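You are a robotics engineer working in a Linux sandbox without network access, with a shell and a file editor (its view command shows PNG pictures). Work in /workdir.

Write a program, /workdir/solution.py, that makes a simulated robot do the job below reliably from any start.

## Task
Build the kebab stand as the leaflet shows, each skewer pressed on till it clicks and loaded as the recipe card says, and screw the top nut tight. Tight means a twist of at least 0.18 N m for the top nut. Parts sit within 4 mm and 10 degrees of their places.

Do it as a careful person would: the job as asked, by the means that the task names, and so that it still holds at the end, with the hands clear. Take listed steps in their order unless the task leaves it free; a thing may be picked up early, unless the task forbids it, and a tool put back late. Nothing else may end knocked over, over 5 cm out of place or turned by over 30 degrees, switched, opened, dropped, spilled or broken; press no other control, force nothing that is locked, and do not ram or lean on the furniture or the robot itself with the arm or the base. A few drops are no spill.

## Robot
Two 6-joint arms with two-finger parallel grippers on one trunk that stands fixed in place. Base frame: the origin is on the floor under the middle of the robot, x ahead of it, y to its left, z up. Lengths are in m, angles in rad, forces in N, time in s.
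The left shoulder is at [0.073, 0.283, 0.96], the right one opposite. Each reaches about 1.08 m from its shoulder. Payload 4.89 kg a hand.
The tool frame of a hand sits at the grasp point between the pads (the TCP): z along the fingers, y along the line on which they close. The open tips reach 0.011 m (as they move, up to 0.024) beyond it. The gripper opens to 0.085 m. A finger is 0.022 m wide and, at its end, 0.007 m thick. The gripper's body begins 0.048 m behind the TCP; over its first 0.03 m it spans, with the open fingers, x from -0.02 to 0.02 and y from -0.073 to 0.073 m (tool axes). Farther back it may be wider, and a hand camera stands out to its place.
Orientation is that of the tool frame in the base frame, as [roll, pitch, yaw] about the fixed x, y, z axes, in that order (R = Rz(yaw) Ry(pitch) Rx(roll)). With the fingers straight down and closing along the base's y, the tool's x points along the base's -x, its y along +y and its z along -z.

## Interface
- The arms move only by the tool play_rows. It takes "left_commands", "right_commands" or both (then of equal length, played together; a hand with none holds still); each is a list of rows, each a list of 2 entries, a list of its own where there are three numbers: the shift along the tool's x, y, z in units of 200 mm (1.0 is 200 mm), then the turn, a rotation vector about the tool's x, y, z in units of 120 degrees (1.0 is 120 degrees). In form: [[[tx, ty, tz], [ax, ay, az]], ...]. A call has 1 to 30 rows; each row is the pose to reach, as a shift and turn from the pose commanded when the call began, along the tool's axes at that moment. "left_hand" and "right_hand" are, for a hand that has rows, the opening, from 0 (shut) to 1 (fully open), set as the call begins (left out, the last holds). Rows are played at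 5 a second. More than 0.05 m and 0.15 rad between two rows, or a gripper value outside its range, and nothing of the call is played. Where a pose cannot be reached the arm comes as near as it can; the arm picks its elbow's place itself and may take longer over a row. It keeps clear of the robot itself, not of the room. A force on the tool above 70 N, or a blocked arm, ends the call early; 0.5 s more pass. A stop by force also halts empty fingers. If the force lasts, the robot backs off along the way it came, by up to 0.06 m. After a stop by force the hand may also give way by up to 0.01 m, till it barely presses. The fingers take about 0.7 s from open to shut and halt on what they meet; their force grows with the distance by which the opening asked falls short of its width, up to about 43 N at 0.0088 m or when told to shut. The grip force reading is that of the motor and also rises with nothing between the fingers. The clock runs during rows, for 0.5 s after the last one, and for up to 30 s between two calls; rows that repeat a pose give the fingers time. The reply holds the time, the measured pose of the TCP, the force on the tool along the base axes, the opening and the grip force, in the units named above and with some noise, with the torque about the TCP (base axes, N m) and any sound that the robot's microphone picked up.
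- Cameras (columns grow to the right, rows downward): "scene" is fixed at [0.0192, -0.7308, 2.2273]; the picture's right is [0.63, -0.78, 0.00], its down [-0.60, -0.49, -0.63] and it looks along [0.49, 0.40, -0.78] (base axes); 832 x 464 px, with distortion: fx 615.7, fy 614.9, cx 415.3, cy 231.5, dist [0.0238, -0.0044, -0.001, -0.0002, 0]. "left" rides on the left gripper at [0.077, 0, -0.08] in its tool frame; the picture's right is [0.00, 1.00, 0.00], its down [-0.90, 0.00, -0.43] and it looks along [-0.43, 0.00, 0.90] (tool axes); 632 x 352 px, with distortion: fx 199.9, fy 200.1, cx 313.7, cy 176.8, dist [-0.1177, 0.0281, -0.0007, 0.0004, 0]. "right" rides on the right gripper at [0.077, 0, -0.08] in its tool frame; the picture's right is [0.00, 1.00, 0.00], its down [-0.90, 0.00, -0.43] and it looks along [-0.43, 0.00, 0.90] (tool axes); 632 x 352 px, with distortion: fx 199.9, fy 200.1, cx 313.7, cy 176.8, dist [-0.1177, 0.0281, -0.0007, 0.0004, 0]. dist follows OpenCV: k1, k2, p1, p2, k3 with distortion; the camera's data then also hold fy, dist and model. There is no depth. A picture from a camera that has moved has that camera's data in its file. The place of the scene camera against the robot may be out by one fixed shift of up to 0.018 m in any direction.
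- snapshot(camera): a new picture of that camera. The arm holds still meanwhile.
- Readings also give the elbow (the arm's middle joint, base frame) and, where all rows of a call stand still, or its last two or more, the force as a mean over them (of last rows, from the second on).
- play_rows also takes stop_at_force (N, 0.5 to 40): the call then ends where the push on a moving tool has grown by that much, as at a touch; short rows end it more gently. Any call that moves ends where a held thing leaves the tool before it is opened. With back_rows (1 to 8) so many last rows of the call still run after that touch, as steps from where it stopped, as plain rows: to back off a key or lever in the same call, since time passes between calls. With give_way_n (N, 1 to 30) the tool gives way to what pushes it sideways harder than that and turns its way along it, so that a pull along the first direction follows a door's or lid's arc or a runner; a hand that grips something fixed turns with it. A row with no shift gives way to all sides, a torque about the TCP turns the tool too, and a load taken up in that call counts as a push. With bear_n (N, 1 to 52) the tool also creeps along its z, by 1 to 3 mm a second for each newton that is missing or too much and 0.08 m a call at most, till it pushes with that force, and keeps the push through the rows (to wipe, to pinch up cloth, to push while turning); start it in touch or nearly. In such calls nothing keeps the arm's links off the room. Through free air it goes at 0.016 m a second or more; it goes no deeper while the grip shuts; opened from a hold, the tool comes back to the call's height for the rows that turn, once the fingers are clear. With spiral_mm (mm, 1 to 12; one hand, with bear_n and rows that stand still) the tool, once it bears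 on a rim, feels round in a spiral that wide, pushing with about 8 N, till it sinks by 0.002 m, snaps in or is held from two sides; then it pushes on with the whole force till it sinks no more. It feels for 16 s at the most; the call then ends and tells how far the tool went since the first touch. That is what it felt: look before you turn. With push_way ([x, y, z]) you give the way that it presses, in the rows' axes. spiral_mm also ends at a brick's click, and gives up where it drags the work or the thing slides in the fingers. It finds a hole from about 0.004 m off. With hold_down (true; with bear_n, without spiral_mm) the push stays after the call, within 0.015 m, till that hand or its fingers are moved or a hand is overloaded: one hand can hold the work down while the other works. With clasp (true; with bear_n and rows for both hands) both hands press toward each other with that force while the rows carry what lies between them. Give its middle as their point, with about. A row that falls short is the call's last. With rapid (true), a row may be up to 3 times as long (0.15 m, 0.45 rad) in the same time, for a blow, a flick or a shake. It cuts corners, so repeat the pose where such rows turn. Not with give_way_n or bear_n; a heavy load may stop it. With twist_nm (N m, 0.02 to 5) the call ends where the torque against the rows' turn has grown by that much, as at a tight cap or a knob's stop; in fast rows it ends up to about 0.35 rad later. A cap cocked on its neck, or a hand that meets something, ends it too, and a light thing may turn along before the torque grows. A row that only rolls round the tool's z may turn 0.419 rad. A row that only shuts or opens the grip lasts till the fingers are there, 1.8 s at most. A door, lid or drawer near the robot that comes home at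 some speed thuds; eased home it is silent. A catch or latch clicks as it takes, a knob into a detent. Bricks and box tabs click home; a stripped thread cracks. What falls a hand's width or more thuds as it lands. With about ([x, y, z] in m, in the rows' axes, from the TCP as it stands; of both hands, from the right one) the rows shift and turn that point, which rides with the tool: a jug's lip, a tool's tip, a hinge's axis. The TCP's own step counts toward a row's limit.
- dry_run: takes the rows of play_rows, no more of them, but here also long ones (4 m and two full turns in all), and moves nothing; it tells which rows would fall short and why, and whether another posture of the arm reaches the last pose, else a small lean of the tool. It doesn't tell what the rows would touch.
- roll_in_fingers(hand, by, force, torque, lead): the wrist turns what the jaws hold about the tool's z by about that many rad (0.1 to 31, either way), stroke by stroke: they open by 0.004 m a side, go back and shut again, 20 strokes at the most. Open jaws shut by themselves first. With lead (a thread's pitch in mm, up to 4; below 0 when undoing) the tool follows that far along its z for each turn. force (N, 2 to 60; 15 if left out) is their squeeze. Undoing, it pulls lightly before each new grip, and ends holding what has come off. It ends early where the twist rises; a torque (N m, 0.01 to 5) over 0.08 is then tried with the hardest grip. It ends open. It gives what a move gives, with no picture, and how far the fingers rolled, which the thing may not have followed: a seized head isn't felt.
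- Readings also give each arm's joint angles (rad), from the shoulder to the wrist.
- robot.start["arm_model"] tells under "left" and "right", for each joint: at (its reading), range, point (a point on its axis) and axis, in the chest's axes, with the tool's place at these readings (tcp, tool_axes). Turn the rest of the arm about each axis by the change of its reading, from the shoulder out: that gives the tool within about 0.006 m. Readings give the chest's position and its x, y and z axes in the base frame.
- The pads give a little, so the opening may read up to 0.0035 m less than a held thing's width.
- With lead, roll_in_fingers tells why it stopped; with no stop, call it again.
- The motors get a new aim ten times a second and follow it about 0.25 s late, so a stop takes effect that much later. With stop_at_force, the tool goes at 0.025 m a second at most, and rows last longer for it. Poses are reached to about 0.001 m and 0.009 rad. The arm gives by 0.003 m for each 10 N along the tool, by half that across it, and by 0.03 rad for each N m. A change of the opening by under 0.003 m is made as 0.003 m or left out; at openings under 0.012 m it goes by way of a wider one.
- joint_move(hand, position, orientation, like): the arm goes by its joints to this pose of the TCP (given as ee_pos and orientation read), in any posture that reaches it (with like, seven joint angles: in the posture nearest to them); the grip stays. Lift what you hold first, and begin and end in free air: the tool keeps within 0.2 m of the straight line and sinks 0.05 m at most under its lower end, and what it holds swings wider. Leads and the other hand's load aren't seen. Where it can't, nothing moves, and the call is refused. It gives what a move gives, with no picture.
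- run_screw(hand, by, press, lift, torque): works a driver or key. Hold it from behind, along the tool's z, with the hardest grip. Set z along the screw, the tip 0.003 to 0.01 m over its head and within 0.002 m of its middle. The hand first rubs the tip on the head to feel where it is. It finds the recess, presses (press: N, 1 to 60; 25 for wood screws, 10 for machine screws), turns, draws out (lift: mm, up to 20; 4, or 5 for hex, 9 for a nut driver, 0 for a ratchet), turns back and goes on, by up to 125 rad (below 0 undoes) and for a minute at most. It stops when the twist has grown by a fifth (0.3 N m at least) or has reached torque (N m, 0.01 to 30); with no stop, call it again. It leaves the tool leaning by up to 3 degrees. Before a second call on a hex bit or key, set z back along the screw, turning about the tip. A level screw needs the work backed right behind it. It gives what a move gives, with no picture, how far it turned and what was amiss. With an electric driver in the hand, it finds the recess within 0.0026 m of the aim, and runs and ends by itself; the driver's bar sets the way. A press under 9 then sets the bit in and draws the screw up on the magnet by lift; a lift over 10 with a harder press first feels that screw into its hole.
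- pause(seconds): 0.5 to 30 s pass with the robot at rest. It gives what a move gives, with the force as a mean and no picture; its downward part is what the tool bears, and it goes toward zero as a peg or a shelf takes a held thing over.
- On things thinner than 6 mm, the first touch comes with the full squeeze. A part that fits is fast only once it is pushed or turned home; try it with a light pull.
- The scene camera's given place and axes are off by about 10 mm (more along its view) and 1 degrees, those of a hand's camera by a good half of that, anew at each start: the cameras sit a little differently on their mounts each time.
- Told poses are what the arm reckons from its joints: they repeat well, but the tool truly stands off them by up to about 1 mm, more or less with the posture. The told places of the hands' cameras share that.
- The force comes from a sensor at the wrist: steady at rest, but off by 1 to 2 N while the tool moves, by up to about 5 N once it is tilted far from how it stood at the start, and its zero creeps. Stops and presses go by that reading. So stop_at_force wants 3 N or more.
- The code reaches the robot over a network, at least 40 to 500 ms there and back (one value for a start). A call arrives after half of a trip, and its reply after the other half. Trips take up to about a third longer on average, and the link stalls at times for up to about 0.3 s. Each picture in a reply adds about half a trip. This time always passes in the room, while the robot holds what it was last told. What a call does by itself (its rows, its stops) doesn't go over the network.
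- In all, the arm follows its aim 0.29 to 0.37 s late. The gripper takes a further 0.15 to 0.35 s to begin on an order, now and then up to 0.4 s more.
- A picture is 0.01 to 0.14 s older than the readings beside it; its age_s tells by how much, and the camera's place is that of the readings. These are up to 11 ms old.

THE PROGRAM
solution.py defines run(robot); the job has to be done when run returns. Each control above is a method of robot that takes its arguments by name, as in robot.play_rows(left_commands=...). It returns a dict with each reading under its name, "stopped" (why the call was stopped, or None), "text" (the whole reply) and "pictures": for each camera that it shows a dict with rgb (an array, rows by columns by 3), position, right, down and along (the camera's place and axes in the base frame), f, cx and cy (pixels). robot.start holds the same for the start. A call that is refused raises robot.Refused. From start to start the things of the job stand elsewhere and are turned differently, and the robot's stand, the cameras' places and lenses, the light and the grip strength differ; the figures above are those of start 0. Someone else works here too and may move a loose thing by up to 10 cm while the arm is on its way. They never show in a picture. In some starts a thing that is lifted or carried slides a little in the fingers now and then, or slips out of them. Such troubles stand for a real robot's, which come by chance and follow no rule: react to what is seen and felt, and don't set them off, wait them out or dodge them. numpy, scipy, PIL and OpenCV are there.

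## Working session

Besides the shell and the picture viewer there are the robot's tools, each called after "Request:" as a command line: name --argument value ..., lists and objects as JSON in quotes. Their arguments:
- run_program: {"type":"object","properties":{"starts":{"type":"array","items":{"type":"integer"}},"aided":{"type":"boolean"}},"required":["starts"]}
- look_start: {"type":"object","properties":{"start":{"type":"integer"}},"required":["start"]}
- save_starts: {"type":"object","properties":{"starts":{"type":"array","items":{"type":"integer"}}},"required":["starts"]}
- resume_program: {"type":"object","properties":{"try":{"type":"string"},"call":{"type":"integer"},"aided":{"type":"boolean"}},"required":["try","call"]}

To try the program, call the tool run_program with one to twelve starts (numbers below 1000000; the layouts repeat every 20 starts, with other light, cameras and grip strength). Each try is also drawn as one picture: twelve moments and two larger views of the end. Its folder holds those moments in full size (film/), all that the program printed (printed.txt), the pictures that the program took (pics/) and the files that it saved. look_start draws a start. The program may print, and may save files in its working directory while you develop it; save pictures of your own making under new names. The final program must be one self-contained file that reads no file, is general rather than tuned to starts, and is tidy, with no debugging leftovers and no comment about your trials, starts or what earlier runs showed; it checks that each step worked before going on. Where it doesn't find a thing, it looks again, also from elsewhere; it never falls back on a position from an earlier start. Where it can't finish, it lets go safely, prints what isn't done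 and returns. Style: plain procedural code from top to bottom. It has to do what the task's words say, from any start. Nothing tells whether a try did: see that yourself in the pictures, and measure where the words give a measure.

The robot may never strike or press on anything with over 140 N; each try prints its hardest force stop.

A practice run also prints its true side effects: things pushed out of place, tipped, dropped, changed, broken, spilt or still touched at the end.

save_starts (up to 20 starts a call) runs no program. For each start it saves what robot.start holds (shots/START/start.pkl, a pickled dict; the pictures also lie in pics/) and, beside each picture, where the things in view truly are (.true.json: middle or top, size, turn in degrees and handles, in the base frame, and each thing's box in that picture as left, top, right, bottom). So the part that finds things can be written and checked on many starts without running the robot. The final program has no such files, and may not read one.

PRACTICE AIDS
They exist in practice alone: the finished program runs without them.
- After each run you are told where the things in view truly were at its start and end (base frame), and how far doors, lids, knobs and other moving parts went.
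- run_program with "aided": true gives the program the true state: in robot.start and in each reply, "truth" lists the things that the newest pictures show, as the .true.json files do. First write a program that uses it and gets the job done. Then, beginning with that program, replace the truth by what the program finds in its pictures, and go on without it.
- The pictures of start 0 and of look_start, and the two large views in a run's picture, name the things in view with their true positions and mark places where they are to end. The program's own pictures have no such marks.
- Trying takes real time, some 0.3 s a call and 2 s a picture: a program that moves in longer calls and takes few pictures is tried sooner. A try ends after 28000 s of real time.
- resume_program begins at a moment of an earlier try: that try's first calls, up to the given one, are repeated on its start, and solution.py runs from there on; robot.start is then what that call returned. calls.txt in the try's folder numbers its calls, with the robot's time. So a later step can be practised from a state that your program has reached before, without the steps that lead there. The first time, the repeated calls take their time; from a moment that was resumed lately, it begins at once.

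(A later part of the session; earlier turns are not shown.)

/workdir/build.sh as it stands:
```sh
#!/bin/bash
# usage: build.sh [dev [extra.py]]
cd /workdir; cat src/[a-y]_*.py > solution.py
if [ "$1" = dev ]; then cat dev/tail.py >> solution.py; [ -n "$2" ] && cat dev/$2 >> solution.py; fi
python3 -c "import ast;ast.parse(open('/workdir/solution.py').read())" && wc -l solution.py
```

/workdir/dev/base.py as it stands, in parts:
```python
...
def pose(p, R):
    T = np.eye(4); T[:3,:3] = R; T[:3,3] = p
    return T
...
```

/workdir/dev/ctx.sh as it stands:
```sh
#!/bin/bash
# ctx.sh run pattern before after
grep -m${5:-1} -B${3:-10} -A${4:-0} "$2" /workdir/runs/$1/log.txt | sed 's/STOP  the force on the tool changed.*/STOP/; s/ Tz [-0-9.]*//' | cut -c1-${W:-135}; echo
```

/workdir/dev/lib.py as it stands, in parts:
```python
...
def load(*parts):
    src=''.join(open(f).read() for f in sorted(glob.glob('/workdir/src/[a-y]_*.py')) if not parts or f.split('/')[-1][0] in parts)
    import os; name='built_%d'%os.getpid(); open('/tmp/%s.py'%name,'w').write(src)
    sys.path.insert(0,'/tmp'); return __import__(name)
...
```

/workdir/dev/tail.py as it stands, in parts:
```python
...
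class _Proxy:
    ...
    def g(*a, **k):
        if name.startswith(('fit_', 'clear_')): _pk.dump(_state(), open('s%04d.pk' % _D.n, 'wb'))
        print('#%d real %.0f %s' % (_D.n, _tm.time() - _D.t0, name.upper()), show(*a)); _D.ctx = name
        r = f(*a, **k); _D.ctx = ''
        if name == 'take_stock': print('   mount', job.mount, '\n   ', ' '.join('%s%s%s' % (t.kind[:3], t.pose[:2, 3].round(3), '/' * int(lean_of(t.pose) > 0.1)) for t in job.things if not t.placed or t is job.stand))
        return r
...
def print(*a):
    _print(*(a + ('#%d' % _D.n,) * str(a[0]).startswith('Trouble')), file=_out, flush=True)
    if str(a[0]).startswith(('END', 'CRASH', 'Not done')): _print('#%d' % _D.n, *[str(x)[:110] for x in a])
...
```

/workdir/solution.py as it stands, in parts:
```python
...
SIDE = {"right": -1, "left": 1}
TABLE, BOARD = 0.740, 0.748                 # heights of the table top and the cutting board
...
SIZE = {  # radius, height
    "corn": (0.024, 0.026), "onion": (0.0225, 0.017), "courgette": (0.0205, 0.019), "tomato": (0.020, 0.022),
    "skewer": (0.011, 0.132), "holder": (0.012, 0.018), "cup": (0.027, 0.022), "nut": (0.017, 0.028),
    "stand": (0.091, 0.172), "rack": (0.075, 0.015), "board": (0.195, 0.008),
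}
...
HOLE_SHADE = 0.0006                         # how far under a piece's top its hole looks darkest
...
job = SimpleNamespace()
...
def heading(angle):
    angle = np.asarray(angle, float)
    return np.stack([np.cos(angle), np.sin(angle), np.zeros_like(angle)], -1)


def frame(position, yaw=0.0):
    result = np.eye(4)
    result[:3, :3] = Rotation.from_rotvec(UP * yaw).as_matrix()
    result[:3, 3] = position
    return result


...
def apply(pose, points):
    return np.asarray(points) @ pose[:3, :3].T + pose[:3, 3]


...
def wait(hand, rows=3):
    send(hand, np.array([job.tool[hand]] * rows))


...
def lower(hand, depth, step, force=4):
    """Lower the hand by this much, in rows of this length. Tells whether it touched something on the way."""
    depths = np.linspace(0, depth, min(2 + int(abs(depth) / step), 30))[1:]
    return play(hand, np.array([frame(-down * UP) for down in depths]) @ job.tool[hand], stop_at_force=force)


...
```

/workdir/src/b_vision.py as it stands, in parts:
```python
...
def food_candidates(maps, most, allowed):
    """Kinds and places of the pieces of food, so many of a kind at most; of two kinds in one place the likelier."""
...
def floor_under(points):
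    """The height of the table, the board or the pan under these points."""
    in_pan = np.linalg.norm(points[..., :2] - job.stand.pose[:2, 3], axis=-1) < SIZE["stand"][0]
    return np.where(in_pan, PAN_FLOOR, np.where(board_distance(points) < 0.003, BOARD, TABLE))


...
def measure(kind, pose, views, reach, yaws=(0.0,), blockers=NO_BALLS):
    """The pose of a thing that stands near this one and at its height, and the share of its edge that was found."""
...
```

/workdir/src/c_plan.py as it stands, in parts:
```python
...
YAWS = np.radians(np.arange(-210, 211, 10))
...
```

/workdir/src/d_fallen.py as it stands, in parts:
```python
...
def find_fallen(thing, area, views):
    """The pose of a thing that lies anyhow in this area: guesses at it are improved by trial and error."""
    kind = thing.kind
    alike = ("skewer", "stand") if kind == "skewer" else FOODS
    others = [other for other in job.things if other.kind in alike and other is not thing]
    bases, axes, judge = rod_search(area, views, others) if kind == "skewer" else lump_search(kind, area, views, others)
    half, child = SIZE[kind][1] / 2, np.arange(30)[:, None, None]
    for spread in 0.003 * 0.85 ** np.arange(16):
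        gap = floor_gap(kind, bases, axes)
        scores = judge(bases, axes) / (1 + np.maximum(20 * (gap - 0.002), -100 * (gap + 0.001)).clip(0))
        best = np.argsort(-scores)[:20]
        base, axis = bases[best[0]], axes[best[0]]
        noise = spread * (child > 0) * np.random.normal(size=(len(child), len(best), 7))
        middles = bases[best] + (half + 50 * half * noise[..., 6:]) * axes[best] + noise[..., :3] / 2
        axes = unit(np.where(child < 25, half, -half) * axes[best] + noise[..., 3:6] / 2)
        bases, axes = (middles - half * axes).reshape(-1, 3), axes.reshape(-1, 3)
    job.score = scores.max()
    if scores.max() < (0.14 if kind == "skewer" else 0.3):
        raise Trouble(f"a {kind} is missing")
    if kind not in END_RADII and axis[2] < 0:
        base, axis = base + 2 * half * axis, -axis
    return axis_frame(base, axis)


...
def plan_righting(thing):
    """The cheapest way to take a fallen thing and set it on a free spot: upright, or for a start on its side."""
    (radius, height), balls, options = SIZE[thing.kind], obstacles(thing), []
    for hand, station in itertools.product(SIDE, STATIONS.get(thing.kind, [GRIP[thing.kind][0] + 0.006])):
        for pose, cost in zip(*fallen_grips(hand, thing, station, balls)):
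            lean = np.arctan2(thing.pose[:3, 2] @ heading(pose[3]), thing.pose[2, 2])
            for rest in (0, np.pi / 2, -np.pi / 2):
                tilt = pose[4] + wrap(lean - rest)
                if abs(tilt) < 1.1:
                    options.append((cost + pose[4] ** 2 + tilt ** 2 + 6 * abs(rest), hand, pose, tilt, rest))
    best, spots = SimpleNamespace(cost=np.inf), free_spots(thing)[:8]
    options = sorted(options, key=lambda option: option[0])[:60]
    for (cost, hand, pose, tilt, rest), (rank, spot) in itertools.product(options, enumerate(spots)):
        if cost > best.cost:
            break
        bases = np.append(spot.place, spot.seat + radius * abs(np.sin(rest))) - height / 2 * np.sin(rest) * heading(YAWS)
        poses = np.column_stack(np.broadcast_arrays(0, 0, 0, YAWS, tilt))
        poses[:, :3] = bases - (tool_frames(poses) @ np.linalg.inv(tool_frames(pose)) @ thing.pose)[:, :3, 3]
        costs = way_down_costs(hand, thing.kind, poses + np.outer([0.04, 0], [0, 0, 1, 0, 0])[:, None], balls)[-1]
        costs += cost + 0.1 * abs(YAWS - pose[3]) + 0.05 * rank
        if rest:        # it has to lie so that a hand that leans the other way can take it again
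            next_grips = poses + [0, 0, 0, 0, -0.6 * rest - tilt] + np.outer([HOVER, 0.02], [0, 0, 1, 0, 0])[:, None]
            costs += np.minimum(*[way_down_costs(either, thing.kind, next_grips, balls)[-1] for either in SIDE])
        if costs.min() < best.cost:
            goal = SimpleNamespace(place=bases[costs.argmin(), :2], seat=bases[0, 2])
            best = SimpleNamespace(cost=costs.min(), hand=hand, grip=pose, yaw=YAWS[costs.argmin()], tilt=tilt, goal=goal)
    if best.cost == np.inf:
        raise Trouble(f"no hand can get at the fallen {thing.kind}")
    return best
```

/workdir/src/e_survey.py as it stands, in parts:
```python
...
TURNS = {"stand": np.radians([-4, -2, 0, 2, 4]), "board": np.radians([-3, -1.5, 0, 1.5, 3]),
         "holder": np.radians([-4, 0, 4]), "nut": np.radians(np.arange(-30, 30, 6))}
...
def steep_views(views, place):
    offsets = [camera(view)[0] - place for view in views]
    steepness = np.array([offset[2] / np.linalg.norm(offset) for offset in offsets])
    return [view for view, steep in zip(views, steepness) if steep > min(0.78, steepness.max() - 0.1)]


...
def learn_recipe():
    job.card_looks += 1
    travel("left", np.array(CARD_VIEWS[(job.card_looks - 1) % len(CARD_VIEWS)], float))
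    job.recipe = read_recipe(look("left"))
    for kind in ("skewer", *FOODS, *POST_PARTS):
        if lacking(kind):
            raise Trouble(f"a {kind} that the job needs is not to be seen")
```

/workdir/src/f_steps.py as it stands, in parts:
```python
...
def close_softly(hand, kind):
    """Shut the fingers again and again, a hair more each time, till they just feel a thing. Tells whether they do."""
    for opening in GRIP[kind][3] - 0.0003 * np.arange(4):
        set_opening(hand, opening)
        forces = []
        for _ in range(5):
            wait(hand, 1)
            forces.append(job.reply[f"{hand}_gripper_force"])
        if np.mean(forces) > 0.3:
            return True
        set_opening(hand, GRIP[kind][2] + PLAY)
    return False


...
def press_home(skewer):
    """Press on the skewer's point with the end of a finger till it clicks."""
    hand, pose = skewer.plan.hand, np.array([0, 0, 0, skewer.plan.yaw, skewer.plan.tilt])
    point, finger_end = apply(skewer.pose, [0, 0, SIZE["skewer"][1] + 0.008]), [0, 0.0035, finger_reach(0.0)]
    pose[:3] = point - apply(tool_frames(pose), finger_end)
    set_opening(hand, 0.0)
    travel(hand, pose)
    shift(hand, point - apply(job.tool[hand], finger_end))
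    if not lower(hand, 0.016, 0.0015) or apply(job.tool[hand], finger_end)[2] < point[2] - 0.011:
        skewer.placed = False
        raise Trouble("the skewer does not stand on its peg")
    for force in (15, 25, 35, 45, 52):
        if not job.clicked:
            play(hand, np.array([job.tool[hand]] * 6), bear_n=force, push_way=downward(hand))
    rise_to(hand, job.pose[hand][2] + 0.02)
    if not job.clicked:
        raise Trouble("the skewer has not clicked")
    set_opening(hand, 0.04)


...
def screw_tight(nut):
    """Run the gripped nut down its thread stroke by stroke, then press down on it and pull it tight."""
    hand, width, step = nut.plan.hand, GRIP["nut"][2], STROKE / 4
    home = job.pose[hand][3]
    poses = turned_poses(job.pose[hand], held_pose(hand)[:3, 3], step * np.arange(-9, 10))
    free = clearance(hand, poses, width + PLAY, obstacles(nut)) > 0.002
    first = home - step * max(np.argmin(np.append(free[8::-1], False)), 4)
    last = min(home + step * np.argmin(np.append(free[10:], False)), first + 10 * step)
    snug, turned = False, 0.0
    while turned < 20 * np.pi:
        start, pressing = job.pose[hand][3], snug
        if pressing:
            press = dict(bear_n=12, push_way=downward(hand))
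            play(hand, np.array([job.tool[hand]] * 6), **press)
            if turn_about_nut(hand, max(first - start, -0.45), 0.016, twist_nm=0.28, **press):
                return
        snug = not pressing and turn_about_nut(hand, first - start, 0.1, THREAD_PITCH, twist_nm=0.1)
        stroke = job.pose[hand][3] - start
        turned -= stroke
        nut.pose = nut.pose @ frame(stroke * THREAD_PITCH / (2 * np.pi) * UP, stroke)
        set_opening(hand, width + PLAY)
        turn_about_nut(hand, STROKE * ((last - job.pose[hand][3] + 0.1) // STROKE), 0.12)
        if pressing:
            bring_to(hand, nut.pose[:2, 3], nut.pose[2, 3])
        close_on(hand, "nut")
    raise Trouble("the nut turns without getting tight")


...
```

```bash
cd /workdir && cat > dev/k4.py <<'E'
import re,glob,sys,numpy as np
for f in sorted(glob.glob('/workdir/runs/%s_*/log.txt'%sys.argv[1])):
    L=open(f).read().split('\n'); s=''
    for i,l in enumerate(L):
        m=re.search(r'hand=0.4(59|55|52|48) ',l)
        if m:
            F=[float(x.split()[-1]) for x in L[i+1:i+8] if re.match(r'  #\d+ t\d+ [lr]  \[',x) and 'STOP' not in x][:5]
            s+=(' ' if m.group(1)=='59' else '>')+'%.2f'%np.mean(F)
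        if l.startswith('Trouble: the tomato sl'): s+='!'
    print(f.split('/')[3][9:],s,end=' | ')
E
python3 dev/k4.py 054; echo; awk '/^Trouble/{f=1} f' runs/054_start1061/log.txt | grep -E "FIND|RIGHT|TAKE s|snap" | head -8 | cut -c1-140;  grep -E "FIND|RIGHT|^Trouble|^ODD" runs/054_start1056/log.txt | cut -c1-140; dev/ctx.sh 054_start1022 "^Trouble: the holder" 4 0 | cut -c1-140
```

```text
1022  0.84 0.78 0.04>1.32 | 1054  0.52 0.38 0.42 | 1055  0.58 0.08>0.92 0.46 0.70 0.34 | 1056  0.32 0.36! 0.06>0.58 0.44 | 1057  1.04 0.50 0.84 0.70 | 1058  1.16 0.68 0.56 0.00>1.06 | 1059  0.04>0.96 0.24>0.98 0.36 0.46 | 1060  0.42 0.96 0.98 | 1061  0.40 0.88 0.10>0.94 | 1062  0.74 0.30>0.02>0.90 0.02>1.18 | 1063  0.66 0.10>0.66 0.34! 0.40 | 6  0.96 0.98 0.08>0.92 | 
  #144 FIND skewer views 18 score 0.27 mid [ 0.791 -0.164  0.812] lean 1 az 120 err [ 84.1 128.6   1.2] tilt 0 29s
  #160 FIND skewer views 24 score 0.41 mid [ 0.791 -0.164  0.812] lean 1 az 130 err [ 84.2 128.7   1.1] tilt 0 14s
  #160 RIGHTING right [ 0.793 -0.165  0.852] yaw -30 tilt -7 -> yaw -30 tilt -9 at [ 0.88 -0.56] seat 0.740 cost 1.9 6s
#185 real 530 TAKE skewer [ 0.879 -0.559  0.74 ] right tilt 0 yaw -40 -> -40 stand rel 0.750 cost -0.1
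  #210 t490 r bear=15 push= [ 0.7891 -0.1667  0.9054] F [-3.6, -1.1, 15.2] Tz 0.0 w 0.0 32.4  snap
#213 real 597 TAKE skewer [ 0.707 -0.294  0.745] right tilt 0 yaw 0 -> 0 stand rel 0.750 cost 0.2
  #238 t535 r bear=25 push= [ 0.7365 -0.0957  0.9054] F [-2.3, -1.3, 23.6] Tz 0.02 w 0.0 32.3  snap
Trouble: the tomato slipped out of the left hand. #296
Trouble: the corn slipped out of the left hand. #385
ODD #390 corn [0.744, 0.087, 0.762] tilt 25 yaw -166.0 [0.736, 0.788] 
  #425 FIND corn views 17 score 1.28 mid [0.743 0.088 0.761] lean 19 az 155 err [-0.6  1.2 -1.2] tilt 25 3s
  #442 FIND corn views 23 score 1.31 mid [0.744 0.088 0.761] lean 23 az 151 err [-0.1  0.8 -1.3] tilt 25 3s
  #442 RIGHTING right [0.738 0.091 0.778] yaw -29 tilt 38 -> yaw -40 tilt 15 at [0.72 0.12] seat 0.740 cost 8.7 0s
  #474 FIND onion failed score 0.19
Trouble: a onion is missing. #474
  #526 t1174 r  [ 0.9262 -0.3846  0.7699] F [-0.2, -0.3, 0.1] w 0.0242 37.5  
  #527 measure holder q1.00 moved [-0.5  0.1  0. ] -0.2 err [0.1 1.  0. ] yaw -0.4 tilt 0
  #528 t1176 r  [ 0.9263 -0.3844  0.8253] F [-0.1, -0.4, -0.8] w 0.0 30.8 STOP  the held thing left the tool; the com 
  #529 t1178 r  [ 0.9263 -0.3844  0.8253] F [-0.4, -0.5, -1.0] w 0.0 30.8  
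Trouble: the holder slipped out of the right hand. #529
```

```bash
cd /workdir && python3 - <<'E'
import sys,re,glob,pickle,numpy as np
from types import SimpleNamespace
R=[]
for d in sorted(glob.glob('runs/040_*')+glob.glob('runs/05[24]_*')):
    L=open(d+'/log.txt').read()
    if 'SCREW_TIGHT' not in L: continue
    n=int(re.findall(r'#(\d+) held nut in bring',L)[-1]); g=pickle.load(open(d+'/v%04d.pk'%n,'rb'))['job']['grasp']
    t=re.findall(r'TAKE nut.*tilt (-?\d+)',L)[-1]; L=L[L.rindex('SCREW_TIGHT'):]
    F=np.array([np.subtract(eval(a),eval(b))[:2] for a,b in re.findall(r'twist=0.1 .*? F (\[.*?\]).*\n.*hand=0.553.*? F (\[.*?\])',L)])
    c=(g@[0,0,0.017,1])[:2]*1000; R.append((np.linalg.norm(F,axis=1).mean(),*c,int(t)))
print(' | '.join('F%.1f x%.1f y%.1f t%d'%r for r in sorted(R)))
R=np.array(R); print(np.corrcoef(R[:,0],abs(R[:,2]))[0,1])
E
```

```text
F0.5 x-0.6 y-0.0 t0 | F0.6 x0.5 y0.1 t0 | F0.9 x0.7 y-0.1 t0 | F1.2 x-0.6 y0.3 t5 | F1.2 x-0.7 y0.1 t0 | F1.5 x-0.0 y-0.2 t5 | F1.5 x0.1 y0.6 t0 | F1.7 x0.1 y0.4 t0 | F1.8 x0.1 y0.5 t0 | F1.8 x-0.1 y0.2 t0 | F1.9 x0.7 y0.1 t0 | F2.0 x-0.3 y0.2 t0 | F2.3 x0.6 y0.4 t0 | F2.3 x0.8 y-0.3 t0 | F2.3 x-0.1 y0.4 t0 | F2.4 x-0.1 y0.3 t0 | F2.4 x0.8 y0.1 t0 | F2.5 x0.6 y0.3 t0 | F2.5 x-0.0 y-0.0 t5 | F2.6 x0.8 y-0.2 t0 | F2.7 x1.1 y0.8 t0 | F2.8 x-0.4 y0.5 t10 | F2.8 x0.7 y0.6 t0 | F2.9 x0.0 y0.4 t0 | F3.0 x0.1 y0.2 t5 | F3.1 x0.1 y0.9 t0 | F3.2 x0.3 y0.5 t0 | F3.3 x-0.5 y0.8 t10 | F3.3 x0.8 y1.9 t5 | F3.3 x0.1 y0.5 t5 | F3.4 x0.1 y1.0 t0 | F3.4 x0.1 y0.7 t5 | F3.5 x0.4 y0.5 t0
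0.5843840270503645
```

```bash
cd /workdir && python3 - <<'E'
def sub(p,a,b):
    s=open(p).read(); assert s.count(a)==1,(p,a,s.count(a)); open(p,'w').write(s.replace(a,b))
sub('src/f_steps.py','0.0003 * np.arange(4)','0.00015 * np.arange(7)')
sub('src/f_steps.py','''        for _ in range(5):
            wait(hand, 1)''','''        for _ in range(7):
            wait(hand, 1)''')
sub('src/f_steps.py','np.mean(forces) > 0.3:','np.mean(forces) > 0.5:')
sub('src/f_steps.py','''    if not lower(hand, 0.016, 0.0015) or apply(job.tool[hand], finger_end)[2] < point[2] - 0.011:
''','''    felt = lower(hand, 0.016, 0.0015) and apply(job.tool[hand], finger_end)[2] > point[2] - 0.011
    if not (felt or job.clicked):
''')
sub('src/f_steps.py','''    home = job.pose[hand][3]
''','''    home = job.pose[hand][3]
    job.grasp[1, 3] = 0.0       # the fingers hold it midway between them
''')
sub('src/d_fallen.py','f"a {kind} is missing"','f"one {kind} is missing"')
sub('src/e_survey.py','f"a {kind} that the job','f"one {kind} that the job')
sub('src/d_fallen.py','''    job.score = scores.max()
''','')
s=open('dev/tail.py').read().replace("job.score","0"); open('dev/tail.py','w').write(s)
E
./build.sh; awk 'length>120{print FILENAME":"FNR": "$0}' src/*.py; python3 -m pyflakes solution.py 2>&1 | head; python3 - <<'E'
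import ast,re
src=open('/workdir/solution.py').read(); t=ast.parse(src)
names=[n.name for n in t.body if isinstance(n,(ast.FunctionDef,ast.ClassDef))]+[x.id for n in t.body if isinstance(n,ast.Assign) for tg in n.targets for x in ast.walk(tg) if isinstance(x,ast.Name)]
print('unused',[n for n in names if len(re.findall(r'\b%s\b'%n,src))<2], 'dupl',[n for n in set(names) if names.count(n)>1])
for f in ast.walk(t):
    if isinstance(f,ast.FunctionDef):
        st={x.id for x in ast.walk(f) if isinstance(x,ast.Name) and isinstance(x.ctx,ast.Store)}|{a.arg for a in f.args.args}; ld={x.id for x in ast.walk(f) if isinstance(x,ast.Name) and isinstance(x.ctx,ast.Load)}
        if st-ld-{'_'}: print(f.name,st-ld-{'_'})
        if st&set(names): print('shadow',f.name,st&set(names))
print([a for a in set(re.findall(r'job\.(\w+)',src)) if len(re.findall(r'job\.%s\b'%a,src))<3]); print([m.start() for m in re.finditer(r'\n\n\n\n',src)])
E
```

```text
1839 solution.py
src/b_vision.py:271:     foods = [(*place, SIZE[kind][1] - HOLE_SHADE) for kind, place in food_candidates(maps, 3, maps["grid"][..., 0] < 1.05)]
src/c_plan.py:100:     gaps = [4 * (outer[..., 2] - floor_under(outer)).min(1), (np.minimum(to_arm, arm[..., 2].min(1) - BOARD) - 0.048) / 2]
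src/c_plan.py:101:     near = balls[cdist(tools[:, :3, 3] - 0.05 * tools[:, :3, 2], balls[:, :3]).min(0) < 0.16 + load[:, 2].max(initial=0)]
src/c_plan.py:222:         cost = max(4 * tilt, -2 * tilt) + 0.1 * (hand != job.hand) - 0.5 * SIDE[hand] * (thing.pose[1, 3] + goal.place[1])
src/d_fallen.py:79:     return contrast.mean((0, -1))[:, None] + 0.6 * darkness.clip(0) * (-facing if kind == "nut" else abs(facing)).clip(0)
src/d_fallen.py:199:         bases = np.append(spot.place, spot.seat + radius * abs(np.sin(rest))) - height / 2 * np.sin(rest) * heading(YAWS)
src/d_fallen.py:209:             best = SimpleNamespace(cost=costs.min(), hand=hand, grip=pose, yaw=YAWS[costs.argmin()], tilt=tilt, goal=goal)
src/e_survey.py:97:     pose, share = measure("stand", frame([*place, TABLE], yaw), steep_views(views, [*place, TABLE]), 0.01, TURNS["stand"])
python3.13: No module named pyflakes
unused ['run'] dupl []
shadow food_candidates {'apart'}
shadow find_hole {'shift'}
shadow read_recipe {'shift', 'between'}
shadow plan_way {'shift'}
shadow way_down_costs {'play'}
shadow plan_carry {'grips'}
['table']
[]
```

```bash
cd /workdir && python3 - <<'E'
import re
def sub(p,a,b):
    s=open(p).read(); assert s.count(a)==1,(p,a,s.count(a)); open(p,'w').write(s.replace(a,b))
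def ren(p,fn,a,b):
    s=open(p).read(); i=s.index('def %s('%fn); j=s.find('\n\n\n',i); j=len(s) if j<0 else j
    body='\n'.join(l if '"""' in l else re.sub(r'(?<![\w.])%s\b(?!\()'%a,b,l) for l in s[i:j].split('\n')); open(p,'w').write(s[:i]+body+s[j:])
V,P,F,E='src/b_vision.py','src/c_plan.py','src/d_fallen.py','src/e_survey.py'
sub(V,'''    foods = [(*place, SIZE[kind][1] - HOLE_SHADE) for kind, place in food_candidates(maps, 3, maps["grid"][..., 0] < 1.05)]
''','''    near_pieces = food_candidates(maps, 3, maps["grid"][..., 0] < 1.05)
    foods = [(*place, SIZE[kind][1] - HOLE_SHADE) for kind, place in near_pieces]
''')
sub(P,'''    gaps = [4 * (outer[..., 2] - floor_under(outer)).min(1), (np.minimum(to_arm, arm[..., 2].min(1) - BOARD) - 0.048) / 2]
    near = balls[cdist(tools[:, :3, 3] - 0.05 * tools[:, :3, 2], balls[:, :3]).min(0) < 0.16 + load[:, 2].max(initial=0)]
''','''    to_arm = np.minimum(to_arm, arm[..., 2].min(1) - BOARD)
    gaps = [4 * (outer[..., 2] - floor_under(outer)).min(1), (to_arm - 0.048) / 2]
    to_palm = cdist(tools[:, :3, 3] - 0.05 * tools[:, :3, 2], balls[:, :3]).min(0)
    near = balls[to_palm < 0.16 + load[:, 2].max(initial=0)]
''')
sub(P,'''        cost = max(4 * tilt, -2 * tilt) + 0.1 * (hand != job.hand) - 0.5 * SIDE[hand] * (thing.pose[1, 3] + goal.place[1])
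''','''        cost = max(4 * tilt, -2 * tilt) + 0.1 * (hand != job.hand)
        cost -= 0.5 * SIDE[hand] * (thing.pose[1, 3] + goal.place[1])
''')
sub(F,'''    return contrast.mean((0, -1))[:, None] + 0.6 * darkness.clip(0) * (-facing if kind == "nut" else abs(facing)).clip(0)
''','''    hole_shown = (-facing if kind == "nut" else abs(facing)).clip(0)
    return contrast.mean((0, -1))[:, None] + 0.6 * darkness.clip(0) * hole_shown
''')
sub(F,'''        bases = np.append(spot.place, spot.seat + radius * abs(np.sin(rest))) - height / 2 * np.sin(rest) * heading(YAWS)
''','''        middle = np.append(spot.place, spot.seat + radius * abs(np.sin(rest)))
        bases = middle - height / 2 * np.sin(rest) * heading(YAWS)
''')
sub(F,'''            goal = SimpleNamespace(place=bases[costs.argmin(), :2], seat=bases[0, 2])
            best = SimpleNamespace(cost=costs.min(), hand=hand, grip=pose, yaw=YAWS[costs.argmin()], tilt=tilt, goal=goal)
''','''            goal, yaw = SimpleNamespace(place=bases[costs.argmin(), :2], seat=middle[2]), YAWS[costs.argmin()]
            best = SimpleNamespace(cost=costs.min(), hand=hand, grip=pose, yaw=yaw, tilt=tilt, goal=goal)
''')
sub(E,'''    pose, share = measure("stand", frame([*place, TABLE], yaw), steep_views(views, [*place, TABLE]), 0.01, TURNS["stand"])
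''','''    pose = frame([*place, TABLE], yaw)
    pose, share = measure("stand", pose, steep_views(views, pose[:3, 3]), 0.01, TURNS["stand"])
''')
ren(V,'food_candidates','apart','alone'); ren(V,'find_hole','shift','cells'); ren(V,'read_recipe','shift','ahead'); ren(V,'read_recipe','between','beside')
ren(P,'plan_way','shift','aside'); ren(P,'way_down_costs','play','extra'); ren(P,'plan_carry','grips','picks')
E
./build.sh; awk 'length>120{print FILENAME":"FNR": "$0}' src/*.py; grep -n "cells\|alone\|beside\|aside\|extra\|picks" solution.py | cut -c1-150
```

```text
1846 solution.py
287:        alone = all(np.linalg.norm(place - other) > 0.025 for _, other in found)
288:        if score > 0.33 and alone and sum(other == kind for other, _ in found) < most:
350:    around = np.min([np.roll(middle, cells, (0, 1)) for cells in np.round(18 * heading(np.arange(8) * np.pi / 4))
358:    cells = [peak_offset(*darkness[row - 1:row + 2, column]), peak_offset(*darkness[row, column - 1:column + 2]), 0]
359:    return grid[row, column] + step * np.array(cells)
600:    beside = [(-0.054, 0.0), (0.054, 0.0)]
601:    spots = np.array([[[(column + y, row + z) for y, z in inside + beside] for row in rows] for column in columns])
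747:        for rise, aside, source in itertools.product((0.0, 0.03, 0.07, 0.12, 0.19), shifts, (end, other)):
748:            nodes.append([*(end[:3] + rise * UP + aside), *source[3:]])
803:    room = np.minimum(*[clearance(hand, poses.reshape(-1, 5), GRIP[kind][2] + extra, balls) for extra in (0, PLAY)])
845:        picks, pick_costs = pick_options(hand, thing, tilt, balls)
852:        turns = yaws - picks[:, 3, None]
858:            best = SimpleNamespace(cost=costs.min(), hand=hand, grip=picks[pick], yaw=yaws[place], tilt=tilt,
977:        aside = np.cross(way, unit(sight))
978:        step = (project(view, points + outer * unit(aside)) - pixels) / outer
981:        cue = np.maximum(cue, np.log1p(ridge.clip(0) / 0.05) / 3 * np.minimum(2 * np.linalg.norm(aside, axis=-1), 1))
```

```bash
cd /workdir && python3 - <<'E'
p='src/b_vision.py'; s=open(p).read()
a='''    around = np.min([np.roll(middle, cells, (0, 1)) for cells in np.round(18 * heading(np.arange(8) * np.pi / 4))
                     [:, :2].astype(int)], 0)
'''
b='''    ring = np.round(18 * heading(np.arange(8) * np.pi / 4))[:, :2].astype(int)
    around = np.min([np.roll(middle, cells, (0, 1)) for cells in ring], 0)
'''
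assert a in s; open(p,'w').write(s.replace(a,b))
E
./build.sh; grep -n "ahead" src/b_vision.py; python3 -c "import solution; print('ok')"; tail -5 solution.py
```

```text
1846 solution.py
490:    feet = (job.signs[::2, None] * [1, 1, 0] + [(ahead, 0, TABLE) for ahead in np.arange(-0.02, 0.021, 0.005)])
ok
        persist(fit_nut)
    except Trouble as trouble:
        count = sum(thing.placed and thing is not job.stand for thing in job.things)
        print(f"Not done: {trouble}. {count} of the 18 things are on the stand, and the nut is not tight.")
    withdraw()
```

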